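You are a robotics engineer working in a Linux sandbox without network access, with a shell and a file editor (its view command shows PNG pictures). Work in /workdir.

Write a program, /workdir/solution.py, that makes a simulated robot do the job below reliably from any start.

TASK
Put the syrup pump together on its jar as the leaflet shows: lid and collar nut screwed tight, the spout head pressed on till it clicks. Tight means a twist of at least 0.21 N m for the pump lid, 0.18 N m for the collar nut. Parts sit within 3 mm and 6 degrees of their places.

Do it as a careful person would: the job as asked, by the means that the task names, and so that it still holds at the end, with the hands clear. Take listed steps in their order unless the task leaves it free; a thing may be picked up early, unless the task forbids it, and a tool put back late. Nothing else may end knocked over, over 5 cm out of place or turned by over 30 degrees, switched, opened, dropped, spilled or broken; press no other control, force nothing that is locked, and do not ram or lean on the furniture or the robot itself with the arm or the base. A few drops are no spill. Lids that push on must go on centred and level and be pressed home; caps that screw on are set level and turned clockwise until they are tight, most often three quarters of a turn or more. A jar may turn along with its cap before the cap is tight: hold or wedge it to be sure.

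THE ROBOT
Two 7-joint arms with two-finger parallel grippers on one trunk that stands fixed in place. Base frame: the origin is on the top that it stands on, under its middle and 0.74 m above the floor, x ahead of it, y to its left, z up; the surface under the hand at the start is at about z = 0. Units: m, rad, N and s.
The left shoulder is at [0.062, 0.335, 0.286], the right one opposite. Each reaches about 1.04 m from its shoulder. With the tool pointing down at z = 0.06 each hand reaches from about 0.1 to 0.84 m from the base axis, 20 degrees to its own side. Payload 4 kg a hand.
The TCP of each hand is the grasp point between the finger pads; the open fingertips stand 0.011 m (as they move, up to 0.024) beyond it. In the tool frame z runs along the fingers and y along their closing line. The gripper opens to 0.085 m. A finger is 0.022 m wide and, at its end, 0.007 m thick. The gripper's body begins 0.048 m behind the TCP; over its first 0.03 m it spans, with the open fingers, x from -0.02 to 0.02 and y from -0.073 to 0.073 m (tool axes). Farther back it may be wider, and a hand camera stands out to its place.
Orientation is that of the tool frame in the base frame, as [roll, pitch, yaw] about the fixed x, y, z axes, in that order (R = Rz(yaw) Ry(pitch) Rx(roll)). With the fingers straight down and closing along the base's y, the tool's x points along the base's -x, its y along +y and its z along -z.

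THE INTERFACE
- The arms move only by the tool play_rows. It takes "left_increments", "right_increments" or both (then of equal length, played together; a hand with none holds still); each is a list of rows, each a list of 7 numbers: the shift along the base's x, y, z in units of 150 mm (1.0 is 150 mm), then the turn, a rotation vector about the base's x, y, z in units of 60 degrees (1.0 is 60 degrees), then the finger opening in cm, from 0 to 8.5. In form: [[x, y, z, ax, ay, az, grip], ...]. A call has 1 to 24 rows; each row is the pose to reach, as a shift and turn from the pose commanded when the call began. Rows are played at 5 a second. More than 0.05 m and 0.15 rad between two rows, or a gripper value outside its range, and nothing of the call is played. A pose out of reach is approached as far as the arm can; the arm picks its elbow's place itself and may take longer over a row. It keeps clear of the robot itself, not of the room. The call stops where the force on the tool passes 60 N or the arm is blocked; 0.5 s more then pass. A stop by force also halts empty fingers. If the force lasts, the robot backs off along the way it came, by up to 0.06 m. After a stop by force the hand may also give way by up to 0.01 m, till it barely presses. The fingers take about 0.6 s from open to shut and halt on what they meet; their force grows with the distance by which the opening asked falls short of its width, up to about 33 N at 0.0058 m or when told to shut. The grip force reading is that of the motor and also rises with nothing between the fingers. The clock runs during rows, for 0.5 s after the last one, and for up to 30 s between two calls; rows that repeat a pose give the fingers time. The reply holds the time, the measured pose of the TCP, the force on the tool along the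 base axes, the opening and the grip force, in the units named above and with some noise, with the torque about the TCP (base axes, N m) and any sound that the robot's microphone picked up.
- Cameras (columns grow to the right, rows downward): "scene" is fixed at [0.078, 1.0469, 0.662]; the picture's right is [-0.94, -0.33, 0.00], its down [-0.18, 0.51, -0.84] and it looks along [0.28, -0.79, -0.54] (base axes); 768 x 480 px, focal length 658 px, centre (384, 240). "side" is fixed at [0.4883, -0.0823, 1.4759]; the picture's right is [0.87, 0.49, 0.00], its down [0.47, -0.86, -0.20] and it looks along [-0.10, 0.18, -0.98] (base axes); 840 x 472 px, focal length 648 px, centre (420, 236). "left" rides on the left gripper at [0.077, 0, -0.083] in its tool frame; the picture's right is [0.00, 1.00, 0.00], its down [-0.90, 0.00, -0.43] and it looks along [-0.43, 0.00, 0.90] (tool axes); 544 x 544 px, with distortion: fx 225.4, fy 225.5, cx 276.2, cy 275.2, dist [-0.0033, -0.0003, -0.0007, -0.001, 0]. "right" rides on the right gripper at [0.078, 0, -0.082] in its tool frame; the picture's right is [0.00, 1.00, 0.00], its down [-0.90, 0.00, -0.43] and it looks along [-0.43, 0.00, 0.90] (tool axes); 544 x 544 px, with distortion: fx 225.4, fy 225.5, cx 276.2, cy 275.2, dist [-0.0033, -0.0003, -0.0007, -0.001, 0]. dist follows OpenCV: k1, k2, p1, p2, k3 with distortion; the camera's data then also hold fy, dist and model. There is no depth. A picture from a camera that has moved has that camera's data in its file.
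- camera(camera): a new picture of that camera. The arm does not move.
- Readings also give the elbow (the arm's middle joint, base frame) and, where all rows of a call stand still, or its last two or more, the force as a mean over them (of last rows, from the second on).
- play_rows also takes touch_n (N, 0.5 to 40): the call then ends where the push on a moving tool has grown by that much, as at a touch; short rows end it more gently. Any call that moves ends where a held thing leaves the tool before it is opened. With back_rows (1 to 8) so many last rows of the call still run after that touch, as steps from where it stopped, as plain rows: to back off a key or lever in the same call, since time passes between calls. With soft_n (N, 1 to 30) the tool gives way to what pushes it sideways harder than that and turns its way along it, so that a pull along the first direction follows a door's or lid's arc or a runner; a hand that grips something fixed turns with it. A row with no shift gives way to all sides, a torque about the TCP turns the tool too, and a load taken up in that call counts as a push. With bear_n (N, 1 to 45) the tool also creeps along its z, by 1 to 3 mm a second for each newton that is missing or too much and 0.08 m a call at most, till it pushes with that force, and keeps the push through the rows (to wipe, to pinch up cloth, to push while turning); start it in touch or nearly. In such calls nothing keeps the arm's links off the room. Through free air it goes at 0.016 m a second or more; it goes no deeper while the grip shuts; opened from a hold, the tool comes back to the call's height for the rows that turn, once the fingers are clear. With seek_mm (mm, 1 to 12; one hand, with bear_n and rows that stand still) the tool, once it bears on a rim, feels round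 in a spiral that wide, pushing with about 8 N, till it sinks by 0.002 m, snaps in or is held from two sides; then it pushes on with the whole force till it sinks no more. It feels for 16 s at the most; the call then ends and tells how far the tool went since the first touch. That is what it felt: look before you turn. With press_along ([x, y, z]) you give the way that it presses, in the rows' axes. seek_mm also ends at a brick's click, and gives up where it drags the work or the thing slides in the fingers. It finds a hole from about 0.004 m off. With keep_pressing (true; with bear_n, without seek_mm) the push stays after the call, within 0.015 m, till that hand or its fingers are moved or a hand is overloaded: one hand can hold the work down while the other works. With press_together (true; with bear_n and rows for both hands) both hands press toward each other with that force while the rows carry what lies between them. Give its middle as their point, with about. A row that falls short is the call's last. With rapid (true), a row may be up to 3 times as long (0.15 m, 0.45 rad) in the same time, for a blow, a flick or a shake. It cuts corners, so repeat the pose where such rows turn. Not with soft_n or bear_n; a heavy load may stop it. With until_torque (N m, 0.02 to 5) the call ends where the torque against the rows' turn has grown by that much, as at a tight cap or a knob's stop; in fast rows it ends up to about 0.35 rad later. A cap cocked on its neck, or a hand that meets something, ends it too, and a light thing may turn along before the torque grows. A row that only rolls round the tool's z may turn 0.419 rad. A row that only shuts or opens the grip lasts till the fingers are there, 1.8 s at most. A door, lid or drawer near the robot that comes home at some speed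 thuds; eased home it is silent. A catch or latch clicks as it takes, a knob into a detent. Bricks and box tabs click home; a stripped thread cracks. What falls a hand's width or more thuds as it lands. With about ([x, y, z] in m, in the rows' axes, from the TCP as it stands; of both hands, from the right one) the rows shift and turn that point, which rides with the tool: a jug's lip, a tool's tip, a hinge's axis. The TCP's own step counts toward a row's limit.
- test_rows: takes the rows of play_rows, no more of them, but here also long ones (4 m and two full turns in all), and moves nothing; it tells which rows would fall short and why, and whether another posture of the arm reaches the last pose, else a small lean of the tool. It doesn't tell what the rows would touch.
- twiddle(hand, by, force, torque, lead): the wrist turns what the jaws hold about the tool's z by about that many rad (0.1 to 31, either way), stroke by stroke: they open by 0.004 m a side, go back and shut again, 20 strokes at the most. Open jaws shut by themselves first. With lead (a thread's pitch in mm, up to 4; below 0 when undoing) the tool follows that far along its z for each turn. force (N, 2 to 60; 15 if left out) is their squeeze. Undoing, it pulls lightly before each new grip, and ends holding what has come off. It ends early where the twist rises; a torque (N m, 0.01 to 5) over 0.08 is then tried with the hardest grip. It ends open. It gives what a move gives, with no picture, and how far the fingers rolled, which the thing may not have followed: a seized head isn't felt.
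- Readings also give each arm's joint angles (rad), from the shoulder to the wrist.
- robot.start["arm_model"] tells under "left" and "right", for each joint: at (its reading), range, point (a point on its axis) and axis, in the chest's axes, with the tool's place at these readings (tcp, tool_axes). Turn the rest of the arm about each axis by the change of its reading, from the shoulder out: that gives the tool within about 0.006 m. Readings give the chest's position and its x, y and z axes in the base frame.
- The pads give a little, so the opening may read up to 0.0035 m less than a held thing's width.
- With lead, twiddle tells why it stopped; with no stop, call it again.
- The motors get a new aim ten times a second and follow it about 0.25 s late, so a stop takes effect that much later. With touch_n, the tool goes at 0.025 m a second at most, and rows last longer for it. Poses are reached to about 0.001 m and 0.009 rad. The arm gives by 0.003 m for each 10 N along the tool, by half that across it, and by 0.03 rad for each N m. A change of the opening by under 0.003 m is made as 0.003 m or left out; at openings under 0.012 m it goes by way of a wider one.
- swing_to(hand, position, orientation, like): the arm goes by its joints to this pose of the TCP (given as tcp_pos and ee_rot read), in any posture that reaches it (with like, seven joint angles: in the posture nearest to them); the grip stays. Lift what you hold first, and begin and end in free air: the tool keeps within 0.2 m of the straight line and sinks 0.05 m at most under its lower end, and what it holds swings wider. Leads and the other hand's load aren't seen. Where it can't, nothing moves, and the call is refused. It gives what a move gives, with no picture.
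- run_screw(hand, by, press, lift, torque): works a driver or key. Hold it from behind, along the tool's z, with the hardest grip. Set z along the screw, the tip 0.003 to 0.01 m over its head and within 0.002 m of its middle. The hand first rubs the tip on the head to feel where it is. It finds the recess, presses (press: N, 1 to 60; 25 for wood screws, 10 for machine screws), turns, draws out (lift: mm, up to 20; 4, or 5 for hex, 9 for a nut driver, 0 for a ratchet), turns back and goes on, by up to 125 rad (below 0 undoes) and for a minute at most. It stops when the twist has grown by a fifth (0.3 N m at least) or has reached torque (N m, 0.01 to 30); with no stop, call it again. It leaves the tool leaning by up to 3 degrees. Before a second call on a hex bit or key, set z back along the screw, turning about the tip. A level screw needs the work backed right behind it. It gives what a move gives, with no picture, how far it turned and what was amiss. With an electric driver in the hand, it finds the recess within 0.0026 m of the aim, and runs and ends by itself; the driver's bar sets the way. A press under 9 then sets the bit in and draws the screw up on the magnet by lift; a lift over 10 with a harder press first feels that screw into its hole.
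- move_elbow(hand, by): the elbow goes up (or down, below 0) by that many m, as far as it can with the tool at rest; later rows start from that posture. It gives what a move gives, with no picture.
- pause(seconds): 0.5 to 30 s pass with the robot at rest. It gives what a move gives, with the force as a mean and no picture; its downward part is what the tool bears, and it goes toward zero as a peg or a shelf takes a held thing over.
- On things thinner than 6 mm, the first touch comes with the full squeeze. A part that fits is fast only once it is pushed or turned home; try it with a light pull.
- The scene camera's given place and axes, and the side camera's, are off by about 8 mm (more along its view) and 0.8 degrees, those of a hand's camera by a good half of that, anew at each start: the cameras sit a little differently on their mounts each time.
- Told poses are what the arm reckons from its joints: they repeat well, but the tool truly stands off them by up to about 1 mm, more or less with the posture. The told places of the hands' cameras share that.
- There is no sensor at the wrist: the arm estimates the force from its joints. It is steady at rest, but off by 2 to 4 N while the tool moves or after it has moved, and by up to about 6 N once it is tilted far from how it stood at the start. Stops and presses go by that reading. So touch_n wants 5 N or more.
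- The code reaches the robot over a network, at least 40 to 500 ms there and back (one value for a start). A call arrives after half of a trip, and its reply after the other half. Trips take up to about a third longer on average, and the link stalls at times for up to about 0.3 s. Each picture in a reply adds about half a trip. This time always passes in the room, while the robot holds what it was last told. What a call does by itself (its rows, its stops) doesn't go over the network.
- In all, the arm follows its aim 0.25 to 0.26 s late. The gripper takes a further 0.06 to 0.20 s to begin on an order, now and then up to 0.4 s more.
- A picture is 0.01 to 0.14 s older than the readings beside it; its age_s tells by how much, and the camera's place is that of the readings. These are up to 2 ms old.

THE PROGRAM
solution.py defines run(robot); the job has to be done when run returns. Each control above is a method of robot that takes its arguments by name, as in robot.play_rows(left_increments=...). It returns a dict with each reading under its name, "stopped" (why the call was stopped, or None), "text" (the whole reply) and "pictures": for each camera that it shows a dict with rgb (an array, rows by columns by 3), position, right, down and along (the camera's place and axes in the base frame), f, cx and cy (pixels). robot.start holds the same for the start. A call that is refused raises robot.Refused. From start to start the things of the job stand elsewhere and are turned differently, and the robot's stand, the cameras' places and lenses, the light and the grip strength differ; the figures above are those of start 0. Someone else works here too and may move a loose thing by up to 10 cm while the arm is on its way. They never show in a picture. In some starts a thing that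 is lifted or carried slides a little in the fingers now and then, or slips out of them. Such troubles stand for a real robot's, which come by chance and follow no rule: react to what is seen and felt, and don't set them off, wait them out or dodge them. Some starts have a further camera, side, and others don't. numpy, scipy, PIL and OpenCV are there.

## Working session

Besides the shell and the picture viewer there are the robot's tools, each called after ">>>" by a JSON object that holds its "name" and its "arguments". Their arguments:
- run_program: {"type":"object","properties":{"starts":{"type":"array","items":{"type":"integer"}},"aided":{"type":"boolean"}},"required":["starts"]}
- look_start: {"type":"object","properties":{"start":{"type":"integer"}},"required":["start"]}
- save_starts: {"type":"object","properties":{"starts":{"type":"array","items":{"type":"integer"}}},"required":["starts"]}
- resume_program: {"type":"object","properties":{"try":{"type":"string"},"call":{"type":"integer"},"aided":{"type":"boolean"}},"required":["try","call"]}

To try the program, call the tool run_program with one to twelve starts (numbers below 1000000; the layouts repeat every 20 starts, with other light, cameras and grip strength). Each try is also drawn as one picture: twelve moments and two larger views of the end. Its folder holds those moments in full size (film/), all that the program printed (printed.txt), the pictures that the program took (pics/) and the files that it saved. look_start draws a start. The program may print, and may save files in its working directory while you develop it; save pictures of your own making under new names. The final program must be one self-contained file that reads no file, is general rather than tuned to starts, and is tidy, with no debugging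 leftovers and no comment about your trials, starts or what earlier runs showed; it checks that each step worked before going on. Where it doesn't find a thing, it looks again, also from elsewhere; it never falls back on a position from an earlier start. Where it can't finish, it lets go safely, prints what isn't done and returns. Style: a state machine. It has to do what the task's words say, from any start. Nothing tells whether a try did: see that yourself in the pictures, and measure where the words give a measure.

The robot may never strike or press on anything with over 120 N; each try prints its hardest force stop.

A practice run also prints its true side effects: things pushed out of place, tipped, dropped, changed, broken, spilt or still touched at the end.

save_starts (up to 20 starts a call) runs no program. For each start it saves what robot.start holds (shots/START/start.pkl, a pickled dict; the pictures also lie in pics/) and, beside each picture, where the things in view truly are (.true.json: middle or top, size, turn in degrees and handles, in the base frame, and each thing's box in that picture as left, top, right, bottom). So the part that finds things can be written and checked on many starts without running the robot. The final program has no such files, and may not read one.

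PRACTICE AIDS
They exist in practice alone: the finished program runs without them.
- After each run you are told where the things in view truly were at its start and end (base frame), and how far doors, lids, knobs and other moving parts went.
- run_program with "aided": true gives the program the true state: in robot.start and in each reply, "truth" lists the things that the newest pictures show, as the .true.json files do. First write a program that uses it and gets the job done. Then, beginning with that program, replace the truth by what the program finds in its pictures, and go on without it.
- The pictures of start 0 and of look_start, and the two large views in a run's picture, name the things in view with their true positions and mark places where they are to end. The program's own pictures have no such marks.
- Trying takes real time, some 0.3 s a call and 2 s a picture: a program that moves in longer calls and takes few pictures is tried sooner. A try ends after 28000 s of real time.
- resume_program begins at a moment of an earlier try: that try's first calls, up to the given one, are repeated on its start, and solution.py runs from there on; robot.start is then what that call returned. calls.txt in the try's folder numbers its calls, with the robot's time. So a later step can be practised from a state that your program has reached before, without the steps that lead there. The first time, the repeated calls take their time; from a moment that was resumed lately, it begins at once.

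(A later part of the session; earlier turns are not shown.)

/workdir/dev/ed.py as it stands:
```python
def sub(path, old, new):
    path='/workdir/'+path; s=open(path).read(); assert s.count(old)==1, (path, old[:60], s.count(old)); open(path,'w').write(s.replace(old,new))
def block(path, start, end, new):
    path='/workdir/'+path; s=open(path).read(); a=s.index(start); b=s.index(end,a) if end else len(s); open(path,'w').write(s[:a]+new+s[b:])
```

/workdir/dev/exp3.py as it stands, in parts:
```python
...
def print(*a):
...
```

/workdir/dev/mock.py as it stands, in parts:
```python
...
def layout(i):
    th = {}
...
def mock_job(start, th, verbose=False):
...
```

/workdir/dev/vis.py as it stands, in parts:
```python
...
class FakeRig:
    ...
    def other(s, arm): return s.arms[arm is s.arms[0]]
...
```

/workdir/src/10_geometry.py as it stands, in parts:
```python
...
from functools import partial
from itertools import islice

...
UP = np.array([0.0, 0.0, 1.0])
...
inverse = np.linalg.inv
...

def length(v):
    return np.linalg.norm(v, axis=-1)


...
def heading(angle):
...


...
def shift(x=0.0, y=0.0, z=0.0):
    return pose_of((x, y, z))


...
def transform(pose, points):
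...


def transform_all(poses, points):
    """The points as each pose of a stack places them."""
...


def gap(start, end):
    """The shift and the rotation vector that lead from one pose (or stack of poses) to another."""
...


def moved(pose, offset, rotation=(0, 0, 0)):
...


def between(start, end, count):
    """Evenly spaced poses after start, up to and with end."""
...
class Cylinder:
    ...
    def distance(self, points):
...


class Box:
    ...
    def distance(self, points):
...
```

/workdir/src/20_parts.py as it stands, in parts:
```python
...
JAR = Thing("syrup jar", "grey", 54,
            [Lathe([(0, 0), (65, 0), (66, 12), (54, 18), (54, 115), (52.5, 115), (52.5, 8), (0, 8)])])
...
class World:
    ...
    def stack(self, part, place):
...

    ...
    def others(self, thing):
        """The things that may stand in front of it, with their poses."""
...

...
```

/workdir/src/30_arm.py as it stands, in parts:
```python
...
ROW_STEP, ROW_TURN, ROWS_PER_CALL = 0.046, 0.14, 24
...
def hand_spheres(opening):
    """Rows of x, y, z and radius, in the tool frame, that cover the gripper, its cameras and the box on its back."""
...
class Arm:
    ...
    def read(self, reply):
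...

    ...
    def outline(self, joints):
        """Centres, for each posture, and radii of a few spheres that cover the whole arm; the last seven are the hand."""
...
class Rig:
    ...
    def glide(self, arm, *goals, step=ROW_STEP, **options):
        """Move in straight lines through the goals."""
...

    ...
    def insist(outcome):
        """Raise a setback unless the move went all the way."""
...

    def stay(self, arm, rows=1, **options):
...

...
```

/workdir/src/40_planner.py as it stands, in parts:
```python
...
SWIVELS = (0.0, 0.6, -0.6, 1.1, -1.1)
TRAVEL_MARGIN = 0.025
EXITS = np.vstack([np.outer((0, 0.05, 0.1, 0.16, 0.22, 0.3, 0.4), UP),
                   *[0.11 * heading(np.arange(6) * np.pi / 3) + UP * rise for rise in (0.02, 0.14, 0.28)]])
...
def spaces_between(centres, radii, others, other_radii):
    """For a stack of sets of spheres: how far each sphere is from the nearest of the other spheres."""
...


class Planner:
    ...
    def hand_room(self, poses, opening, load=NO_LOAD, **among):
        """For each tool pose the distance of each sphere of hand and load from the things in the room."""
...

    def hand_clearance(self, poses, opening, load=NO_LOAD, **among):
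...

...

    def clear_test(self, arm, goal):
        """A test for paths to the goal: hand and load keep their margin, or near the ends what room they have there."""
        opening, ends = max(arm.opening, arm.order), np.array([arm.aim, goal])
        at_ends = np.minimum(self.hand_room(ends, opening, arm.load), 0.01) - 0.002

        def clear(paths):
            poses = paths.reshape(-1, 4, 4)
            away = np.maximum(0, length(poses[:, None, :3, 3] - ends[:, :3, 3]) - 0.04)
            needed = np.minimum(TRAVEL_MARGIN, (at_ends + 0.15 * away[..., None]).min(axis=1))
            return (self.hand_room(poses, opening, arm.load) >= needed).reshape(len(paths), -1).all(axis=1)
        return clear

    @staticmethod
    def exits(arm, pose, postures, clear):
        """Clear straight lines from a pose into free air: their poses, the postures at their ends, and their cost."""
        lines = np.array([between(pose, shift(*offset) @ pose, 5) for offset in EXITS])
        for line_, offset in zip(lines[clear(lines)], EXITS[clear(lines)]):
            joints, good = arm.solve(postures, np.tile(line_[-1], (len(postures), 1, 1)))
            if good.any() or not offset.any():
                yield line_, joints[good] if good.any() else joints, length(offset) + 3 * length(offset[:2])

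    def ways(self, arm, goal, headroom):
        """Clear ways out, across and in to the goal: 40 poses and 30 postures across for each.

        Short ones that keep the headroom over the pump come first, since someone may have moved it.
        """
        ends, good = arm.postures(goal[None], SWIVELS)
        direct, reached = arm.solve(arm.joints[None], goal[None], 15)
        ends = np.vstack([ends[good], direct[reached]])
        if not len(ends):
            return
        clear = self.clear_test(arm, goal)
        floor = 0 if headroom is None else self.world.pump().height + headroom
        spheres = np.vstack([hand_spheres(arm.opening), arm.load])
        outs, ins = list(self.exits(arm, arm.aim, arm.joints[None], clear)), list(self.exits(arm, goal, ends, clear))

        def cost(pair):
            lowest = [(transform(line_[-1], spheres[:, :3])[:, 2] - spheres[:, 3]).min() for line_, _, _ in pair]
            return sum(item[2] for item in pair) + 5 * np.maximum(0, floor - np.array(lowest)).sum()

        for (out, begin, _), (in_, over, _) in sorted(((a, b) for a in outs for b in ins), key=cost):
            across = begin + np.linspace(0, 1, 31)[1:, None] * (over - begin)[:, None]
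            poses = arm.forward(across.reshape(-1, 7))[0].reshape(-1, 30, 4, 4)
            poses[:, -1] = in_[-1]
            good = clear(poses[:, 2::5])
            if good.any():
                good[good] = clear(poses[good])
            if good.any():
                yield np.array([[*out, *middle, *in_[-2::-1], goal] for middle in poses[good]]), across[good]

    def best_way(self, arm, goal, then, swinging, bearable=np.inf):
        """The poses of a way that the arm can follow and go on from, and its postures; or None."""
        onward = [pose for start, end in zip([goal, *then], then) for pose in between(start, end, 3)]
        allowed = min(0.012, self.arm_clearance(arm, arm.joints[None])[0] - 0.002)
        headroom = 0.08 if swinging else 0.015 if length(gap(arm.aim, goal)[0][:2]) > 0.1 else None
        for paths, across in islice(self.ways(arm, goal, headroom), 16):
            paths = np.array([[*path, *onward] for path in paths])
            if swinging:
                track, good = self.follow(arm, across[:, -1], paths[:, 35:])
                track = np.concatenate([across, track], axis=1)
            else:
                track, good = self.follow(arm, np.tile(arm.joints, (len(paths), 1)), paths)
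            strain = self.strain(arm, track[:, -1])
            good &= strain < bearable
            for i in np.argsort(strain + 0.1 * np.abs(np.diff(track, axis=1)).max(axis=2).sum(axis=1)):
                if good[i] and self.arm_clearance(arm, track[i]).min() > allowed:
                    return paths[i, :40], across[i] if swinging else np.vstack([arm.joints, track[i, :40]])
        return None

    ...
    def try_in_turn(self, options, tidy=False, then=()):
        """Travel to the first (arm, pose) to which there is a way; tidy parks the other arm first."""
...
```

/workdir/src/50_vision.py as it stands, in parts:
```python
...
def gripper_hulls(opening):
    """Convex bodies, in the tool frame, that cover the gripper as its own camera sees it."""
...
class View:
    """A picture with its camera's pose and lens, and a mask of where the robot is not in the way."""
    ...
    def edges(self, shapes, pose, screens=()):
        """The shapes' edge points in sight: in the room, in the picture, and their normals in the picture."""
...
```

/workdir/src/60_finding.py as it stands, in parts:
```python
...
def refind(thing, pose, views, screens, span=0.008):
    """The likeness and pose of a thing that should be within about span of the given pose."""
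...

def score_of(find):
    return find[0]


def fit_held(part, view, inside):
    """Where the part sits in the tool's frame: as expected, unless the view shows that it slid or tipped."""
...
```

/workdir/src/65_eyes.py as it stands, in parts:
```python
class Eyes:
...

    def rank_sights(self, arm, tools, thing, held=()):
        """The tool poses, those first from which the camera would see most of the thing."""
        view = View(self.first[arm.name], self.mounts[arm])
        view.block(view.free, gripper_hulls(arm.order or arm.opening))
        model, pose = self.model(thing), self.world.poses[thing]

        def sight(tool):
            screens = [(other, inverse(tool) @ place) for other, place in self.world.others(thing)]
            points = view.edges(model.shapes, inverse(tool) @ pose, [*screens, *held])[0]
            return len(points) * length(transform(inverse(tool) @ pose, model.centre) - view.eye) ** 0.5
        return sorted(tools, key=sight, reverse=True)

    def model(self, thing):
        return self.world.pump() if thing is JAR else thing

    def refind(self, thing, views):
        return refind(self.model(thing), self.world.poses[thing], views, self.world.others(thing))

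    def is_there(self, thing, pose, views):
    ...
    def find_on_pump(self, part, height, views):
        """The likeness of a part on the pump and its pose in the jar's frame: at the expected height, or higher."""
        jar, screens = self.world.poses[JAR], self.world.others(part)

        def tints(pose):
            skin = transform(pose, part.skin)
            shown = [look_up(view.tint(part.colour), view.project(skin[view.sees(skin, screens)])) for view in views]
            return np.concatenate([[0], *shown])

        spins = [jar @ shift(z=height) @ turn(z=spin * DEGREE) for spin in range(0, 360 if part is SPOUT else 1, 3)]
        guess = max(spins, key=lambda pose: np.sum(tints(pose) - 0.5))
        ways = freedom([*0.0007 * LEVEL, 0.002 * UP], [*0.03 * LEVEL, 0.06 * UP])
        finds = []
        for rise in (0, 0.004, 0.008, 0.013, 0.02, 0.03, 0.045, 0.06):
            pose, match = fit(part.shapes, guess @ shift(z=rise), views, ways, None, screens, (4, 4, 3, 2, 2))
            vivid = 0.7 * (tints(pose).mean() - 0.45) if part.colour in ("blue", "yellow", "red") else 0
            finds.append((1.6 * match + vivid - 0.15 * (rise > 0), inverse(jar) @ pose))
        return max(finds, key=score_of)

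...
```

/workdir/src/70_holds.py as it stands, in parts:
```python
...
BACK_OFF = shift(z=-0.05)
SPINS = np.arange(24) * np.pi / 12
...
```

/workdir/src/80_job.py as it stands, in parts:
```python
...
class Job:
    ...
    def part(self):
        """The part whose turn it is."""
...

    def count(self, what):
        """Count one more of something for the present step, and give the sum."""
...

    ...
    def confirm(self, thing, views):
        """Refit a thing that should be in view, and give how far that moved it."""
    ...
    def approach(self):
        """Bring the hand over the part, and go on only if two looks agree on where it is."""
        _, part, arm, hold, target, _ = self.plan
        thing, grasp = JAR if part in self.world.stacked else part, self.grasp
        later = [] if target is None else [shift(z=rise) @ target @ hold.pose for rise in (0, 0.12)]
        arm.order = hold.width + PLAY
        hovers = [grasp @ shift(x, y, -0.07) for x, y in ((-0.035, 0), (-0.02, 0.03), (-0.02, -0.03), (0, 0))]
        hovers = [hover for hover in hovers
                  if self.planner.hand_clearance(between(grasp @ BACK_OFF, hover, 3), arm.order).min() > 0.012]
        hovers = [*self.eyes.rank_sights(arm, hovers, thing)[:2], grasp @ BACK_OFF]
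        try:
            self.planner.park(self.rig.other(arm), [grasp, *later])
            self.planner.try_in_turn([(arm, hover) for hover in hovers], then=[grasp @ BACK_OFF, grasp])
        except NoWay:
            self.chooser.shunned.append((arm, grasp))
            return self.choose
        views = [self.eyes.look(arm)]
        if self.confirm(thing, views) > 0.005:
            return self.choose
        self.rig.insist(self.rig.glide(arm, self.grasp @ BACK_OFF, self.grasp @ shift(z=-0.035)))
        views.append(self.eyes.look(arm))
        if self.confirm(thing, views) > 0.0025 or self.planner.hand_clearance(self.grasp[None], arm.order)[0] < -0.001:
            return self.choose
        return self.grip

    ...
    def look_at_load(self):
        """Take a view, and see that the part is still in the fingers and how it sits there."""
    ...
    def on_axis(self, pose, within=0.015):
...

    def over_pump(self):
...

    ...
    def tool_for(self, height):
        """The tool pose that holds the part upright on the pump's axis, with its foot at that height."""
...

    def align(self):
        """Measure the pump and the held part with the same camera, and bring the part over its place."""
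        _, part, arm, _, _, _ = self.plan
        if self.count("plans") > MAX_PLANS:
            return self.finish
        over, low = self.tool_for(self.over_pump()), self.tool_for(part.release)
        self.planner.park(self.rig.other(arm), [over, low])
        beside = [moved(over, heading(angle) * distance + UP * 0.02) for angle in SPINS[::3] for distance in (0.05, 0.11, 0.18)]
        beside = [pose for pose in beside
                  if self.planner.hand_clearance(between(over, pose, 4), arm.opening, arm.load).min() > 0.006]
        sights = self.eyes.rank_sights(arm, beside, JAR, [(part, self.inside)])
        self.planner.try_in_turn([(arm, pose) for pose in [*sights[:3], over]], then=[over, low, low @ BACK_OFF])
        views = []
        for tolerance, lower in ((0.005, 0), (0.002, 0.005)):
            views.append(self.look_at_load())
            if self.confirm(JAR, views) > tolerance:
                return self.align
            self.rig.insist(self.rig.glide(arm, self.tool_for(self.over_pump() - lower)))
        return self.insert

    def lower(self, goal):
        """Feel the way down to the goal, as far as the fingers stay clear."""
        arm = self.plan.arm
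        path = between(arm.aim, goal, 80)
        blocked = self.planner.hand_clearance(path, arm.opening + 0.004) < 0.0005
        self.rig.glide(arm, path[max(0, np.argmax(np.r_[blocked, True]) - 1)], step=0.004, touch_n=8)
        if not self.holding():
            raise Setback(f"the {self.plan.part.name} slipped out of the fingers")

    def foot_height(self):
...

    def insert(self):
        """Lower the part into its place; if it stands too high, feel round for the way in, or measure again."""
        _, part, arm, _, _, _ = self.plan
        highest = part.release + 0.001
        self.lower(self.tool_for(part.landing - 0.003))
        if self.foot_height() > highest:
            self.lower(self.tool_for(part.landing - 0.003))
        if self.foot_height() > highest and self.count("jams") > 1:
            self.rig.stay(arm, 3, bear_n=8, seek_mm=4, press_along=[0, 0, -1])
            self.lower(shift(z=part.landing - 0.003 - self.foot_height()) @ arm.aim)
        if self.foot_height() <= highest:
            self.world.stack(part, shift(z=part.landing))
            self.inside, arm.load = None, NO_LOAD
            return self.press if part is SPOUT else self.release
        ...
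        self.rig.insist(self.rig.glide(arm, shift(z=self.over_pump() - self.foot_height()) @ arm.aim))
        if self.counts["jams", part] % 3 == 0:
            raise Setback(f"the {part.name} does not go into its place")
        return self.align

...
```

```bash
cd /workdir && export OMP_NUM_THREADS=1 && python3 - <<'EOF'
exec(open('/workdir/dev/ed.py').read())
sub('src/65_eyes.py', """        guess = max(spins, key=lambda pose: np.sum(tints(pose) - 0.5))
""", """        guess = spins[np.argmax(ndimage.gaussian_filter1d([np.sum(tints(pose) - 0.5) for pose in spins], 1, mode="wrap"))]
""")
block('src/40_planner.py', "    def clear_test", "    @staticmethod\n    def exits", '''    def clear_test(self, arm, goal):
        """A test for poses on the way to the goal: hand and load keep their margin, or near the ends what room they have there."""
        opening, ends = max(arm.opening, arm.order), np.array([arm.aim, goal])
        at_ends = np.minimum(self.hand_room(ends, opening, arm.load), 0.01) - 0.002

        def clear(stack):
            poses = stack.reshape(-1, 4, 4)
            away = np.maximum(0, length(poses[:, None, :3, 3] - ends[:, :3, 3]) - 0.04)
            needed = np.minimum(TRAVEL_MARGIN, (at_ends + 0.15 * away[..., None]).min(axis=1))
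            return (self.hand_room(poses, opening, arm.load) >= needed).all(axis=1).reshape(stack.shape[:-2])
        return clear

    def low_ways(self, arm, goal):
        """Short ways of 40 poses that rise only where they must, so that a load that slips has not far to fall."""
        clear, spheres = self.clear_test(arm, goal), np.vstack([hand_spheres(arm.opening), arm.load])
        offset, rotation = gap(arm.aim, goal)
        share, ways = np.linspace(0, 1, 30), []
        for bow in (0, 0.3, -0.3, 0.6, -0.6) if length(offset[:2]) > 0.05 else ():
            for extra in (0, -2 * np.pi * np.sign(rotation[2])):
                poses = np.array([moved(moved(arm.aim, done * offset + bow * np.sin(np.pi * done) * np.cross(UP, offset),
                                              done * rotation), 0, done * extra * UP) for done in share])
                poses[:, 2, 3] += CARRY_HEIGHT - (transform_all(poses, spheres[:, :3])[..., 2] - spheres[:, 3]).min(axis=1)
                blocked = ~clear(np.array([shift(z=rise) for rise in RISES])[:, None] @ poses)
                heights = poses[:, 2, 3] + np.max(blocked * (RISES[:, None] + RISES[1]), axis=0)
                heights[[0, -1]] = np.maximum(heights[[0, -1]], (arm.aim[2, 3], goal[2, 3]))
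                poses[:, 2, 3] = np.max(heights - CLIMB * length(poses[:, None, :2, 3] - poses[:, :2, 3]), axis=1)
                path = np.concatenate([between(arm.aim, poses[0], 6), poses[1:], between(poses[-1], goal, 5)])
                steps = gap(path[:-1], path[1:])
                if clear(path).all():
                    ways.append((path[1:, 2, 3] @ np.maximum(length(steps[0]) / ROW_STEP, length(steps[1]) / ROW_TURN), path))
        return [(path[None], None) for _, path in sorted(ways, key=score_of)]

''')
sub('src/40_planner.py', """        for line_, offset in zip(lines[clear(lines)], EXITS[clear(lines)]):
""", """        free = clear(lines).all(axis=1)
        for line_, offset in zip(lines[free], EXITS[free]):
""")
sub('src/40_planner.py', """            good = clear(poses[:, 2::5])
            if good.any():
                good[good] = clear(poses[good])
""", """            good = clear(poses[:, 2::5]).all(axis=1)
            if good.any():
                good[good] = clear(poses[good]).all(axis=1)
""")
sub('src/40_planner.py', """        for paths, across in islice(self.ways(arm, goal, headroom), 16):
""", """        low = self.low_ways(arm, goal) if len(arm.load) and not swinging else []
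        for paths, across in chain(low, islice(self.ways(arm, goal, headroom), 16)):
""")
sub('src/40_planner.py', "TRAVEL_MARGIN = 0.025\n", "TRAVEL_MARGIN, CARRY_HEIGHT, CLIMB = 0.025, 0.06, 1.5\nRISES = np.arange(18) * 0.015\n")
sub('src/10_geometry.py', "from itertools import islice", "from itertools import chain, islice")
sub('src/60_finding.py', '''def score_of(find):
    return find[0]


''', '')
sub('src/10_geometry.py', '''def length(v):''', '''def score_of(item):
    """The score or cost that leads a tuple."""
    return item[0]


def length(v):''')

block('src/65_eyes.py', "    def rank_sights", "    def model", '''    def sights(self, arm, tools, thing, held=()):
        """For each tool pose, how many points on the thing's edges the camera would see from there."""
        view = View(self.first[arm.name], self.mounts[arm])
        view.block(view.free, gripper_hulls(arm.order or arm.opening))
        model, pose = self.model(thing), self.world.poses[thing]

        def sight(tool):
            screens = [(other, inverse(tool) @ place) for other, place in self.world.others(thing)]
            return len(view.edges(model.shapes, inverse(tool) @ pose, [*screens, *held])[0])
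        return np.array([sight(tool) for tool in tools])

''')
sub('src/80_job.py', """        hovers = [*self.eyes.rank_sights(arm, hovers, thing)[:2], grasp @ BACK_OFF]
""", """        hovers = [*[hovers[i] for i in np.argsort(-self.eyes.sights(arm, hovers, thing))[:2]], grasp @ BACK_OFF]
""")
block('src/80_job.py', "        beside = [moved(over, heading(angle)", "    def lower", '''        beside = [moved(over, heading(angle) * distance + UP * 0.015) for angle in SPINS[::3] for distance in (0.05, 0.11, 0.18)]
        stands = np.array([over, *[pose for pose in beside
                                   if self.planner.hand_clearance(between(over, pose, 4), arm.opening, arm.load).min() > 0.006]])
        costs = (length((stands - arm.aim)[:, :2, 3]) + 2 * length((stands - over)[:, :2, 3])
                 + 0.005 * np.maximum(0, 150 - self.eyes.sights(arm, stands, JAR, [(part, self.inside)])))
        self.planner.try_in_turn([(arm, pose) for pose in [*stands[np.argsort(costs)[:3]], over]], then=[over, low, low @ BACK_OFF])
        views = [self.look_at_load()]
        if self.confirm(JAR, views) > 0.008:
            return self.align
        if not self.on_axis(arm.pose @ self.inside, 0.04):
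            self.rig.insist(self.rig.glide(arm, self.tool_for(self.over_pump())))
            views.append(self.look_at_load())
            if self.confirm(JAR, views) > 0.005:
                return self.align
        self.rig.insist(self.rig.glide(arm, self.tool_for(self.over_pump() - 0.005)))
        return self.insert

''')
block('src/80_job.py', "        self.lower(self.tool_for(part.landing - 0.003))\n        if self.foot_height() > highest:", "        if self.foot_height() <= highest:", '''        self.lower(self.tool_for(part.landing - 0.003))
        if self.foot_height() > highest:
            self.lower(self.tool_for(part.landing - 0.003))
        if self.foot_height() > highest:
            reply = self.rig.stay(arm, 3, bear_n=8, seek_mm=4, press_along=[0, 0, -1])
            highest += 0.003 * ("two sides" in (reply["stopped"] or ""))
            self.lower(shift(z=part.landing - 0.003 - self.foot_height()) @ arm.aim)
''')
sub('src/80_job.py', """        if self.counts["jams", part] % 3 == 0:""", """        if self.count("jams") % 2 == 0:""")
sub('src/65_eyes.py', """        return refind(self.model(thing), self.world.poses[thing], views, self.world.others(thing))
""", """        pose = self.world.poses[thing]
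        return refind(self.model(thing), shift(z=-pose[2, 3] * (thing is JAR)) @ pose, views, self.world.others(thing))
""")
EOF
cat dev/mock.py | head -120; cat dev/t_mock.py
```

```text
"""Kinematic stand-in for the robot and its eyes (no physics) to test planning and the state machine offline."""
import pickle, json, glob
def layout(i):
    th = {}
    for f in sorted(glob.glob(f'/workdir/shots/{i}/pics/*.true.json')):
        for t in json.load(open(f))['things']: th[t['name']] = t
    if 'leaflet' not in th: th['leaflet'] = dict(name='leaflet', centre=[0.76, -0.335, 0.133], size=[0.42, 0.193, 0.265], yaw=180, tilt=0)
    return pickle.load(open(f'/workdir/shots/{i}/start.pkl', 'rb')), th
def layout_of_run(run):
    L = pickle.load(open(f'/workdir/runs/{run}/log.pkl', 'rb')); th = {}
    for e in L:
        if e['tag'] == '' or e['tag'].startswith('survey'): th.update({t['name']: t for t in e['reply'].get('truth', [])})
        else: break
    return L[0]['reply'], th
class Mock:
    class Refused(Exception): pass
    def __init__(s, start, th):
        s.start = start; s.arms = {n: Arm(n, s.start) for n in ('left', 'right')}
        s.world = World(list(s.arms.values()))
        for n, t in th.items():
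            if n not in PARTS: continue
            T = truth_pose(t)
            if n == 'pump barrel' and T[2, 2] < 0: T = T @ shift(z=0.139) @ turn(x=np.pi)
            if abs(T[2, 2]) > 0.999 and T[2, 3] < 0.003: T[2, 3] = 0
            s.world.poses[PARTS[n]] = T
        s.world.top = np.array([(-0.15, -0.55), (0.8, 0.6)])
        L = s.world.poses[LEAFLET]; back = L[:3, 1]
        if abs(back[0]) > abs(back[1]): s.world.top[1, 0] = max(0.72, transform(L, LEAFLET.corners)[:, 0].max() + 0.03)
        else: s.world.top = np.array([(-0.15, min(-0.45, transform(L, LEAFLET.corners)[:, 1].min() - 0.03)), (1.05, 0.45)])
        s.world.place_wall()
        s.q = {n: a.joints for n, a in s.arms.items()}; s.T = {n: a.pose for n, a in s.arms.items()}; s.w = {n: 0.085 for n in s.arms}
        s.clock = 0; s.swings = 0; s.elbows = 0; s.held = None; s.turned = Counter(); s.worst = (1, ''); s.worst_arm = (1, ''); s.tag = ''; s.calls = 0
    def reply(s, text='', stopped=None):
        s.calls += 1
        r = dict(stopped=stopped, text=text or 'clock: 0', clock=round(s.clock, 1), pictures={})
        for n in s.arms:
            r.update({n + '_tcp_pos': s.T[n][:3, 3].round(4).tolist(), n + '_ee_rot': Rotation.from_matrix(s.T[n][:3, :3]).as_euler('xyz').round(4).tolist(), n + '_joint angles': s.q[n].round(3).tolist(),
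                      n + '_gripper_width': s.w[n], n + '_ft_force': [0, 0, 0], n + '_ft_torque': [0, 0, 0], n + '_grip_force': 0})
        return r
    def watch(s, n):
        a = s.arms[n]; o = [m for m in s.arms if m != n][0]; sp = hand_spheres(s.w[n]); skip = [s.held[1]] if s.held else []
        d = (s.world.distance(transform(s.T[n], sp[:, :3]), skip) - sp[:, 3]).min()
        s.worst = min(s.worst, (round(float(d), 4), s.tag))
        c, r = a.outline(s.q[n][None]); d = min((s.world.distance(c[0, 2:-7]) - r[2:-7]).min(), spaces_between(c[:, 2:], r[2:], *s.arms[o].outline(s.q[o][None])).min())
        s.worst_arm = min(s.worst_arm, (round(float(d), 4), s.tag))
    def fingers(s, n, w):
        W = s.world
        if w == 0 and not s.held:
            part = s.job.plan.part; s.held = (n, part, inverse(s.T[n]) @ W.poses[part]); s.w[n] = s.job.plan.hold.width - 0.002
            if not (part in W.stacked and s.job.plan.target is None): W.stacked.pop(part, None)
        elif w > 0:
            if s.held and s.held[0] == n:
                part = s.held[1]; T = W.poses[part]; J = W.poses[JAR]
                if length(T[:2, 3] - J[:2, 3]) < 0.004:
                    z = part.seat if part is SPOUT else part.landing - (part.landing - part.seat) * min(1, s.turned[part] / (part.thread + 1e-9))
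                    W.stack(part, shift(z=z) @ turn(z=yaw_of(T) - yaw_of(J)))
                s.held = None
            s.w[n] = w
    def play_rows(s, **kw):
        text = ''; stopped = None
        for n, a in s.arms.items():
            rows = kw.get(n + '_increments')
            if rows is None: continue
            T0 = s.T[n]; m = len(rows); assert 1 <= m <= 24
            for r in np.array(rows):
                T = moved(T0, r[:3] * 0.15, r[3:6] * np.pi / 3); d, w = gap(s.T[n], T)
                roll = length(d) < 0.002 and length(np.cross(w, T[:3, 2])) < 0.01
                if length(d) > 0.05 or length(w) > (0.419 if roll else 0.15): raise s.Refused(f'row too long {length(d)} {length(w)}')
                q, ok = a.solve(s.q[n][None], T[None], 6)
                if a.slack(q)[0] < -0.2 or length(gap(a.forward(q)[0][0], T)[0]) > 0.002 or (q[0] < a.low).any() or (q[0] > a.high).any(): text = 'out of reach'; break
                if s.held and s.held[0] == n:
                    part = s.held[1]; P = T @ s.held[2]
                    if 'until_torque' in kw:
                        s.turned[part] += -w[2]
                        if s.turned[part] > part.thread: s.turned[part] += w[2]; stopped = 'the torque grew by the amount asked'; break
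                    elif 'touch_n' in kw:
                        on = length(P[:2, 3] - s.world.poses[JAR][:2, 3]) < 0.004
                        low = P[2, 3] - part.landing if on else transform(P, part.corners)[:, 2].min()
                        if low < -0.0005:
                            T = shift(z=-low) @ T; stopped = 'touch'; P = T @ s.held[2]
                    if part not in s.world.stacked: s.world.poses[part] = P
                s.q[n], s.T[n] = q[0], T; s.fingers(n, r[6] / 100); s.watch(n)
                if stopped: break
            if kw.get('bear_n', 0) > 30: text = 'heard: snap'
        s.clock += 0.2 * m + 0.8
        return s.reply(text, stopped)
    def swing_to(s, hand, position, orientation, like):
        s.clock += 3 + 3 * np.abs(s.q[hand] - like).max(); s.q[hand] = np.array(like); s.swings += 1
        s.T[hand] = pose_of(position, Rotation.from_euler('xyz', orientation).as_matrix()); return s.reply()
    def move_elbow(s, hand, by):
        q, g = s.arms[hand].postures(s.T[hand][None]); s.q[hand] = min(q[g], key=lambda v: np.abs(v - s.q[hand])[4:].max()); s.clock += 3; s.elbows += 1; return s.reply()
    def camera(s, camera): r = s.reply(); r['pictures'] = {camera: s.start['pictures'][camera]}; return r
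    def pause(s, **kw): return s.reply()
class Dummy: pass
def mock_job(start, th, verbose=False):
    m = Mock(start, th); job = Job(m); m.job = job; E = job.eyes; W = job.world
    E.mounts = dict(E.told)
    def look(arm):
        job.rig.picture(arm); v = Dummy(); v.free = None; v.block = lambda *a: None; v.tool = arm.pose; v.eye = transform(arm.pose, E.told[arm][:3, 3]); return v
    E.look = look; E.shoot = look; E.develop = lambda arm, shots: shots
    E.refind = lambda thing, views, *a, **k: (1.0, m.world.poses[thing].copy())
    def update(views, keep=False):
        W.top = m.world.top
        for t, T in m.world.poses.items():
            if t not in W.stacked and not (m.held and m.held[1] is t): W.put(t, T.copy())
        W.place_wall()
    E.update = update; E.is_there = lambda *a: True
    E.find_on_pump = lambda part, height, views: (1.0, inverse(W.poses[JAR]) @ m.world.poses[part]) if part in m.world.stacked else (0, np.eye(4))
    G = globals(); G['fit_held'] = lambda part, view, inside: m.held[2]
    G['label_bearing'] = lambda views, jar: yaw_of(m.world.poses[JAR]) - np.pi / 2 if len(views) > 1 else None
    G['bore_contrast'] = lambda view, jar: 0 if SPRING in m.world.stacked else 1.5 * (BALL in m.world.stacked)
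    m.trace = []
    def wrapped(name, f):
        def g():
            m.tag = f'{name} {job.part.name}'; t0 = time.process_time()
            try: return f()
            finally:
                p = job.plan; m.trace.append((name, time.process_time() - t0))
                if verbose: print(f'{m.clock:6.0f} cpu {time.process_time() - t0:4.1f} {m.tag:28}', f'{p.arm.name} {p.part.name} cost {p.cost:.2f} tilt {p.hold.tilt / DEGREE:.0f} w {p.hold.width:.4f} final {p.final}' if p and name == 'choose' else '')
        g.__name__ = name; return g
exec(open('/workdir/dev/vis.py').read()); exec(open('/workdir/dev/mock.py').read())
v='-v' in sys.argv
for a in [a for a in sys.argv[1:] if a!='-v']:
    m,job=mock_job(*(layout(int(a)) if a.isdigit() else layout_of_run(a)),verbose=v); t0=time.time()
    job.run(); c=Counter(n for n,_ in m.trace)
    print(a,f'clock {m.clock:.0f} calls {m.calls} cpu {time.time()-t0:.0f} slowest {max(m.trace,key=lambda x:x[1])} swings {m.swings} elbows {m.elbows} set_down {c["set_down"]} recover {c["recover"]}',m.worst,m.worst_arm,flush=True)
```

```bash
cd /workdir && export OMP_NUM_THREADS=1 && python3 - <<'EOF'
exec(open('/workdir/dev/ed.py').read())
sub('dev/mock.py', """                s.q[n], s.T[n] = q[0], T; s.fingers""", """                if s.held and s.held[0] == n and s.tag.startswith(('align', 'set_down')): s.carry.append(transform(T @ s.held[2], s.held[1].corners)[:, 2].min())
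                s.q[n], s.T[n] = q[0], T; s.fingers""")
sub('dev/mock.py', "s.tag = ''; s.calls = 0", "s.tag = ''; s.calls = 0; s.carry = []; s.loaded_swings = 0")
sub('dev/mock.py', "s.swings += 1\n", "s.swings += 1; s.loaded_swings += bool(s.held)\n")
sub('dev/t_mock.py', "m.worst,m.worst_arm,flush", "m.worst,m.worst_arm,f'carry rows {len(m.carry)} mean {np.mean(m.carry):.3f} max {max(m.carry):.2f} lsw {m.loaded_swings}',flush")
EOF
(python3 dev/t_mock.py 0 1 2 3 4 5 6 7 8 9 > /tmp/m1.txt 2>&1 &  python3 dev/t_mock.py 10 11 12 13 14 15 16 17 18 19 > /tmp/m2.txt 2>&1; wait); cat /tmp/m1.txt /tmp/m2.txt | grep -v "put together" | sed 's/slowest.*) swings/swings/' | cut -c1-220
```

```text
0 clock 517 calls 318 cpu 32 swings 1 elbows 0 set_down 0 recover 0 (0.0005, 'insert pump spring') (0.0627, 'insert pump barrel') carry rows 106 mean 0.128 max 0.24 lsw 0
1 clock 542 calls 339 cpu 33 swings 0 elbows 0 set_down 1 recover 0 (0.0007, 'insert valve ball') (-0.0328, 'survey pump lid') carry rows 191 mean 0.132 max 0.25 lsw 0
2 clock 534 calls 327 cpu 30 swings 1 elbows 0 set_down 0 recover 0 (0.0005, 'insert pump spring') (-0.0193, 'survey pump lid') carry rows 134 mean 0.146 max 0.25 lsw 0
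3 clock 570 calls 344 cpu 35 swings 1 elbows 0 set_down 1 recover 0 (0.0005, 'insert pump spring') (0.0166, 'survey pump lid') carry rows 189 mean 0.121 max 0.24 lsw 0
4 clock 596 calls 349 cpu 37 swings 0 elbows 0 set_down 1 recover 0 (0.0009, 'insert pump spring') (0.036, 'approach collar nut') carry rows 323 mean 0.141 max 0.31 lsw 0
5 clock 529 calls 322 cpu 27 swings 0 elbows 0 set_down 0 recover 0 (0.0005, 'insert pump spring') (0.0368, 'approach pump barrel') carry rows 191 mean 0.156 max 0.25 lsw 0
6 clock 551 calls 334 cpu 30 swings 1 elbows 0 set_down 0 recover 0 (0.0005, 'insert pump spring') (0.0599, 'insert pump barrel') carry rows 141 mean 0.138 max 0.25 lsw 0
7 clock 510 calls 322 cpu 26 swings 0 elbows 0 set_down 0 recover 0 (0.0005, 'insert pump spring') (0.0476, 'check pump barrel') carry rows 163 mean 0.129 max 0.24 lsw 0
8 clock 560 calls 330 cpu 29 swings 1 elbows 0 set_down 0 recover 0 (0.0005, 'insert pump spring') (0.0406, 'approach pump barrel') carry rows 175 mean 0.186 max 0.30 lsw 0
9 clock 537 calls 318 cpu 30 swings 1 elbows 0 set_down 0 recover 0 (0.0007, 'insert valve ball') (0.0363, 'approach collar nut') carry rows 181 mean 0.129 max 0.24 lsw 0
10 clock 567 calls 349 cpu 36 swings 0 elbows 0 set_down 1 recover 0 (0.0007, 'insert valve ball') (0.0617, 'set_down pump barrel') carry rows 187 mean 0.126 max 0.25 lsw 0
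11 clock 549 calls 328 cpu 33 swings 1 elbows 0 set_down 0 recover 0 (0.0005, 'insert pump spring') (0.0219, 'approach spout head') carry rows 159 mean 0.125 max 0.24 lsw 0
12 clock 502 calls 318 cpu 34 swings 0 elbows 1 set_down 0 recover 0 (0.0005, 'insert pump spring') (0.0076, 'survey pump lid') carry rows 111 mean 0.136 max 0.28 lsw 0
13 clock 539 calls 332 cpu 32 swings 0 elbows 0 set_down 0 recover 0 (0.0005, 'insert pump spring') (-0.0073, 'survey pump lid') carry rows 114 mean 0.128 max 0.24 lsw 0
14 clock 548 calls 326 cpu 33 swings 0 elbows 0 set_down 0 recover 0 (0.0007, 'insert valve ball') (0.0611, 'insert pump barrel') carry rows 175 mean 0.140 max 0.25 lsw 0
15 clock 589 calls 359 cpu 36 swings 0 elbows 0 set_down 2 recover 0 (0.0004, 'set_down spout head') (0.0449, 'set_down pump barrel') carry rows 271 mean 0.120 max 0.30 lsw 0
16 clock 545 calls 327 cpu 31 swings 1 elbows 0 set_down 0 recover 0 (0.0007, 'insert valve ball') (0.0196, 'approach spout head') carry rows 165 mean 0.183 max 0.30 lsw 0
17 clock 550 calls 345 cpu 28 swings 0 elbows 0 set_down 1 recover 0 (0.0007, 'insert valve ball') (0.0619, 'insert pump barrel') carry rows 200 mean 0.148 max 0.30 lsw 0
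18 clock 580 calls 345 cpu 33 swings 1 elbows 0 set_down 1 recover 0 (0.0002, 'set_down spout head') (0.0369, 'approach guide bush') carry rows 265 mean 0.126 max 0.32 lsw 0
19 clock 528 calls 322 cpu 31 swings 1 elbows 0 set_down 0 recover 0 (0.0005, 'insert pump spring') (0.0158, 'approach spout head') carry rows 133 mean 0.159 max 0.30 lsw 0
```

```bash
cd /workdir && sed -n 1,118p src/15_shapes.py
```

```text
# ----------------------------------------------------------------------------
# Shapes as a camera sees them. edges(eye, spacing) gives points and tangents on the lines that
# may show, and hides(points, eye) tells which points lie behind the shape. skin holds points on
# its surface, hulls convex bodies that cover it, and solids the same for keeping clear of it.
# ----------------------------------------------------------------------------

def circle(radius, height, count):
    out = heading((np.arange(count) + 0.5) * 2 * np.pi / count)
    return out * radius + UP * height, np.cross(UP, out)


def line(start, end, spacing):
    count = int(np.clip(length(end - start) / spacing, 1, 40))
    share = (np.arange(count)[:, None] + 0.5) / count
    return start + share * (end - start), np.tile(unit(end - start), (count, 1))


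def joined(pieces):
    return [np.concatenate(item) for item in zip(*pieces)]


SPHERE = np.vstack([circle(np.sin(angle), np.cos(angle), 8)[0] for angle in np.arange(5) * np.pi / 4])


class Lathe:
    """A turned body; its outline's (radius, height) corners, in mm, run up the outside and down the bore."""

    def __init__(self, outline, pose=np.eye(4)):
        self.outline, self.pose, self.into = outline, pose, inverse(pose)
        self.corners = np.array(outline, float) / 1000
        self.runs = np.roll(self.corners, -1, axis=0) - self.corners
        drums = [(max(r, r + dr), z, z + dz) for (r, z), (dr, dz) in zip(self.corners, self.runs) if dz > 0]
        middles = self.corners + self.runs / 2
        areas = np.cumsum(middles[:, 0] * length(self.runs))
        spots = np.interp((np.arange(60) + 0.5) / 60, np.r_[0, areas / areas[-1]], np.arange(len(areas) + 1))
        radius, height = (self.corners[spots.astype(int)] + self.runs[spots.astype(int)] * (spots % 1)[:, None]).T
        self.skin = transform(pose, heading(2.4 * np.arange(60)) * radius[:, None] + UP * height[:, None])
        self.solids = [Cylinder(pose, *drum) for drum in drums]
        self.hulls = [solid.hull() for solid in self.solids]

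    def edges(self, eye, spacing):
        eye = transform(self.into, eye)
        pieces = [circle(r, z, int(np.clip(2 * np.pi * r / spacing, 8, 100))) for r, z in self.corners if r > 0]
        for (r, z), (dr, dz) in zip(self.corners, self.runs):
            graze = (r + dr / dz * (eye[2] - z)) / (length(eye[:2]) + 1e-9) if dz > spacing / 2 else 1
            if abs(graze) < 1:
                for out in heading(np.arctan2(eye[1], eye[0]) + np.arccos(graze) * np.array([-1, 1])):
                    pieces.append(line(out * r + UP * z, out * (r + dr) + UP * (z + dz), spacing))
        points, tangents = joined(pieces)
        return transform(self.pose, points), tangents @ self.pose[:3, :3].T

    def hides(self, points, eye):
        points = transform(self.into, points)
        rays = unit(transform(self.into, eye) - points)
        rise = np.where(np.abs(rays[:, 2:]) < 1e-4, 1e-4, rays[:, 2:])
        (r, z), (dr, dz) = self.corners.T, self.runs.T
        first, more = (z - points[:, 2:]) / rise, dz / rise
        flat, lean, away = [np.sum(a[:, :2] * b[:, :2], axis=1)[:, None]
                            for a, b in ((rays, rays), (rays, points), (points, points))]
        a = flat * more ** 2 - dr ** 2 + 1e-18
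        b = (lean + flat * first) * more - r * dr
        discriminant = b ** 2 - a * (away + 2 * lean * first + flat * first ** 2 - r ** 2)
        share = (np.sqrt(np.abs(discriminant)) * np.array([-1, 1])[:, None, None] - b) / a
        return ((discriminant > 0) & (share > 0) & (share < 1) & (first + share * more > 0.0003)).any(axis=(0, 2))


class Globe:
    """A mirror ball that rests on the origin: beside its rim it shows the line where it mirrors the horizon."""

    def __init__(self, radius):
        self.radius = radius / 1000
        self.centre = UP * self.radius
        self.skin = self.centre + 0.45 * self.radius * np.vstack([np.eye(3), -np.eye(3)])
        self.hulls = [self.centre + self.radius * SPHERE]
        self.solids = [Cylinder(np.eye(4), self.radius, 0, 2 * self.radius)]

    def edges(self, eye, spacing):
        towards = unit(eye - self.centre)
        around, onward = circle(1, 0, int(np.clip(2 * np.pi * self.radius / spacing, 12, 60)))
        axes = pose_along(self.centre, towards)[:3, :3]
        normals = unit(towards + around)
        return joined([(self.centre + self.radius * around @ axes.T, onward @ axes.T),
                       (self.centre + self.radius * normals, unit(np.cross(np.cross(normals, onward), normals)))])

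    def hides(self, points, eye):
        rays, towards = unit(eye - points), self.centre - points
        return (np.sum(rays * towards, axis=1) > 0) & (length(np.cross(rays, towards)) < 0.97 * self.radius)


class Wire:
    """A round wire or tube of a radius, along a course of points; both in mm."""

    def __init__(self, course, radius):
        self.course, self.radius = np.array(course, float) / 1000, radius / 1000
        self.marks = np.r_[0, np.cumsum(length(np.diff(self.course, axis=0)))]
        self.core, self.skin = self.sample(1.5 * self.radius)[0], self.sample(self.marks[-1] / 40)[0]
        self.hulls = [(self.skin[:, None] + self.radius * np.vstack([np.eye(3), -np.eye(3)])).reshape(-1, 3)]
        self.solids = [Box(np.eye(4), self.hulls[0].min(axis=0), self.hulls[0].max(axis=0))]

    def sample(self, spacing):
        marks = np.arange(spacing / 2, self.marks[-1], spacing)
        points = np.column_stack([np.interp(marks, self.marks, axis) for axis in self.course.T])
        return points, unit(np.diff(self.course, axis=0))[np.searchsorted(self.marks, marks) - 1]

    def edges(self, eye, spacing):
        points, tangents = self.sample(max(spacing, self.marks[-1] / 150))
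        aside = self.radius * unit(np.cross(tangents, eye - points))
        return np.vstack([points + aside, points - aside]), np.vstack([tangents, tangents])

    def hides(self, points, eye):
        rays = unit(eye - points)
        ahead = rays @ self.core.T - np.sum(rays * points, axis=1)[:, None]
        apart = np.sum(self.core ** 2, axis=1) - 2 * points @ self.core.T + np.sum(points ** 2, axis=1)[:, None]
        return ((ahead > self.radius) & (apart - ahead ** 2 < (0.95 * self.radius) ** 2)).any(axis=1)
```

```bash
cd /workdir && export OMP_NUM_THREADS=1 && cat > /tmp/t.py <<'EOF'
exec(open('/workdir/dev/vis.py').read()); exec(open('/workdir/dev/mock.py').read())
for a in (1,2,12,13):
    m,job=mock_job(*layout(a))
    for arm in job.rig.arms:
        c, r = arm.outline(arm.joints[None]); o = job.rig.other(arm)
        print(a, arm.name, arm.pose[:3,3], 'world', (m.world.distance(c[0,2:-7])-r[2:-7]).min().round(3), 'other', spaces_between(c[:,2:], r[2:], *o.outline(o.joints[None])).min().round(3))
EOF
python3 /tmp/t.py; cat runs/014_start80/calls.txt | sed -n 28,45p | cut -c1-120; cat runs/014_start73/calls.txt | sed -n 394,402p | cut -c1-120;  cat runs/010_start44/calls.txt | sed -n 20,28p | cut -c1-120
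```

```text
1 left [0.43 0.16 0.36] world 0.07 other 0.248
1 right [ 0.48 -0.25  0.29] world -0.055 other 0.248
2 left [0.43 0.16 0.35] world 0.07 other 0.23
2 right [ 0.5  -0.22  0.26] world -0.042 other 0.23
12 left [0.44 0.15 0.27] world 0.07 other 0.178
12 right [ 0.42 -0.19  0.32] world 0.002 other 0.178
13 left [0.43 0.17 0.36] world 0.07 other 0.292
13 right [ 0.46 -0.28  0.27] world -0.022 other 0.292
28 62.2 s play_rows
29 63.0 s play_rows
30 63.1 s camera
31 64.3 s play_rows
32 65.1 s play_rows
33 65.2 s camera
34 66.3 s play_rows
35 68.1 s play_rows
36 69.6 s play_rows
37 70.4 s play_rows
38 76.2 s play_rows
39 77.0 s play_rows
40 78.7 s play_rows
41 79.7 s play_rows
42 83.2 s play_rows
43 87.8 s play_rows
44 88.6 s play_rows
45 88.7 s camera
394 683.8 s play_rows
395 684.7 s play_rows
396 685.6 s play_rows
397 688.2 s play_rows
398 688.8 s play_rows
399 690.4 s play_rows
400 691.5 s play_rows
401 693.9 s play_rows
402 698.9 s play_rows
20 34.0 s play_rows
21 34.1 s camera
22 35.1 s play_rows
23 39.3 s play_rows
24 39.4 s camera
25 40.1 s play_rows
26 40.3 s camera
27 43.1 s pause
28 43.2 s camera
```

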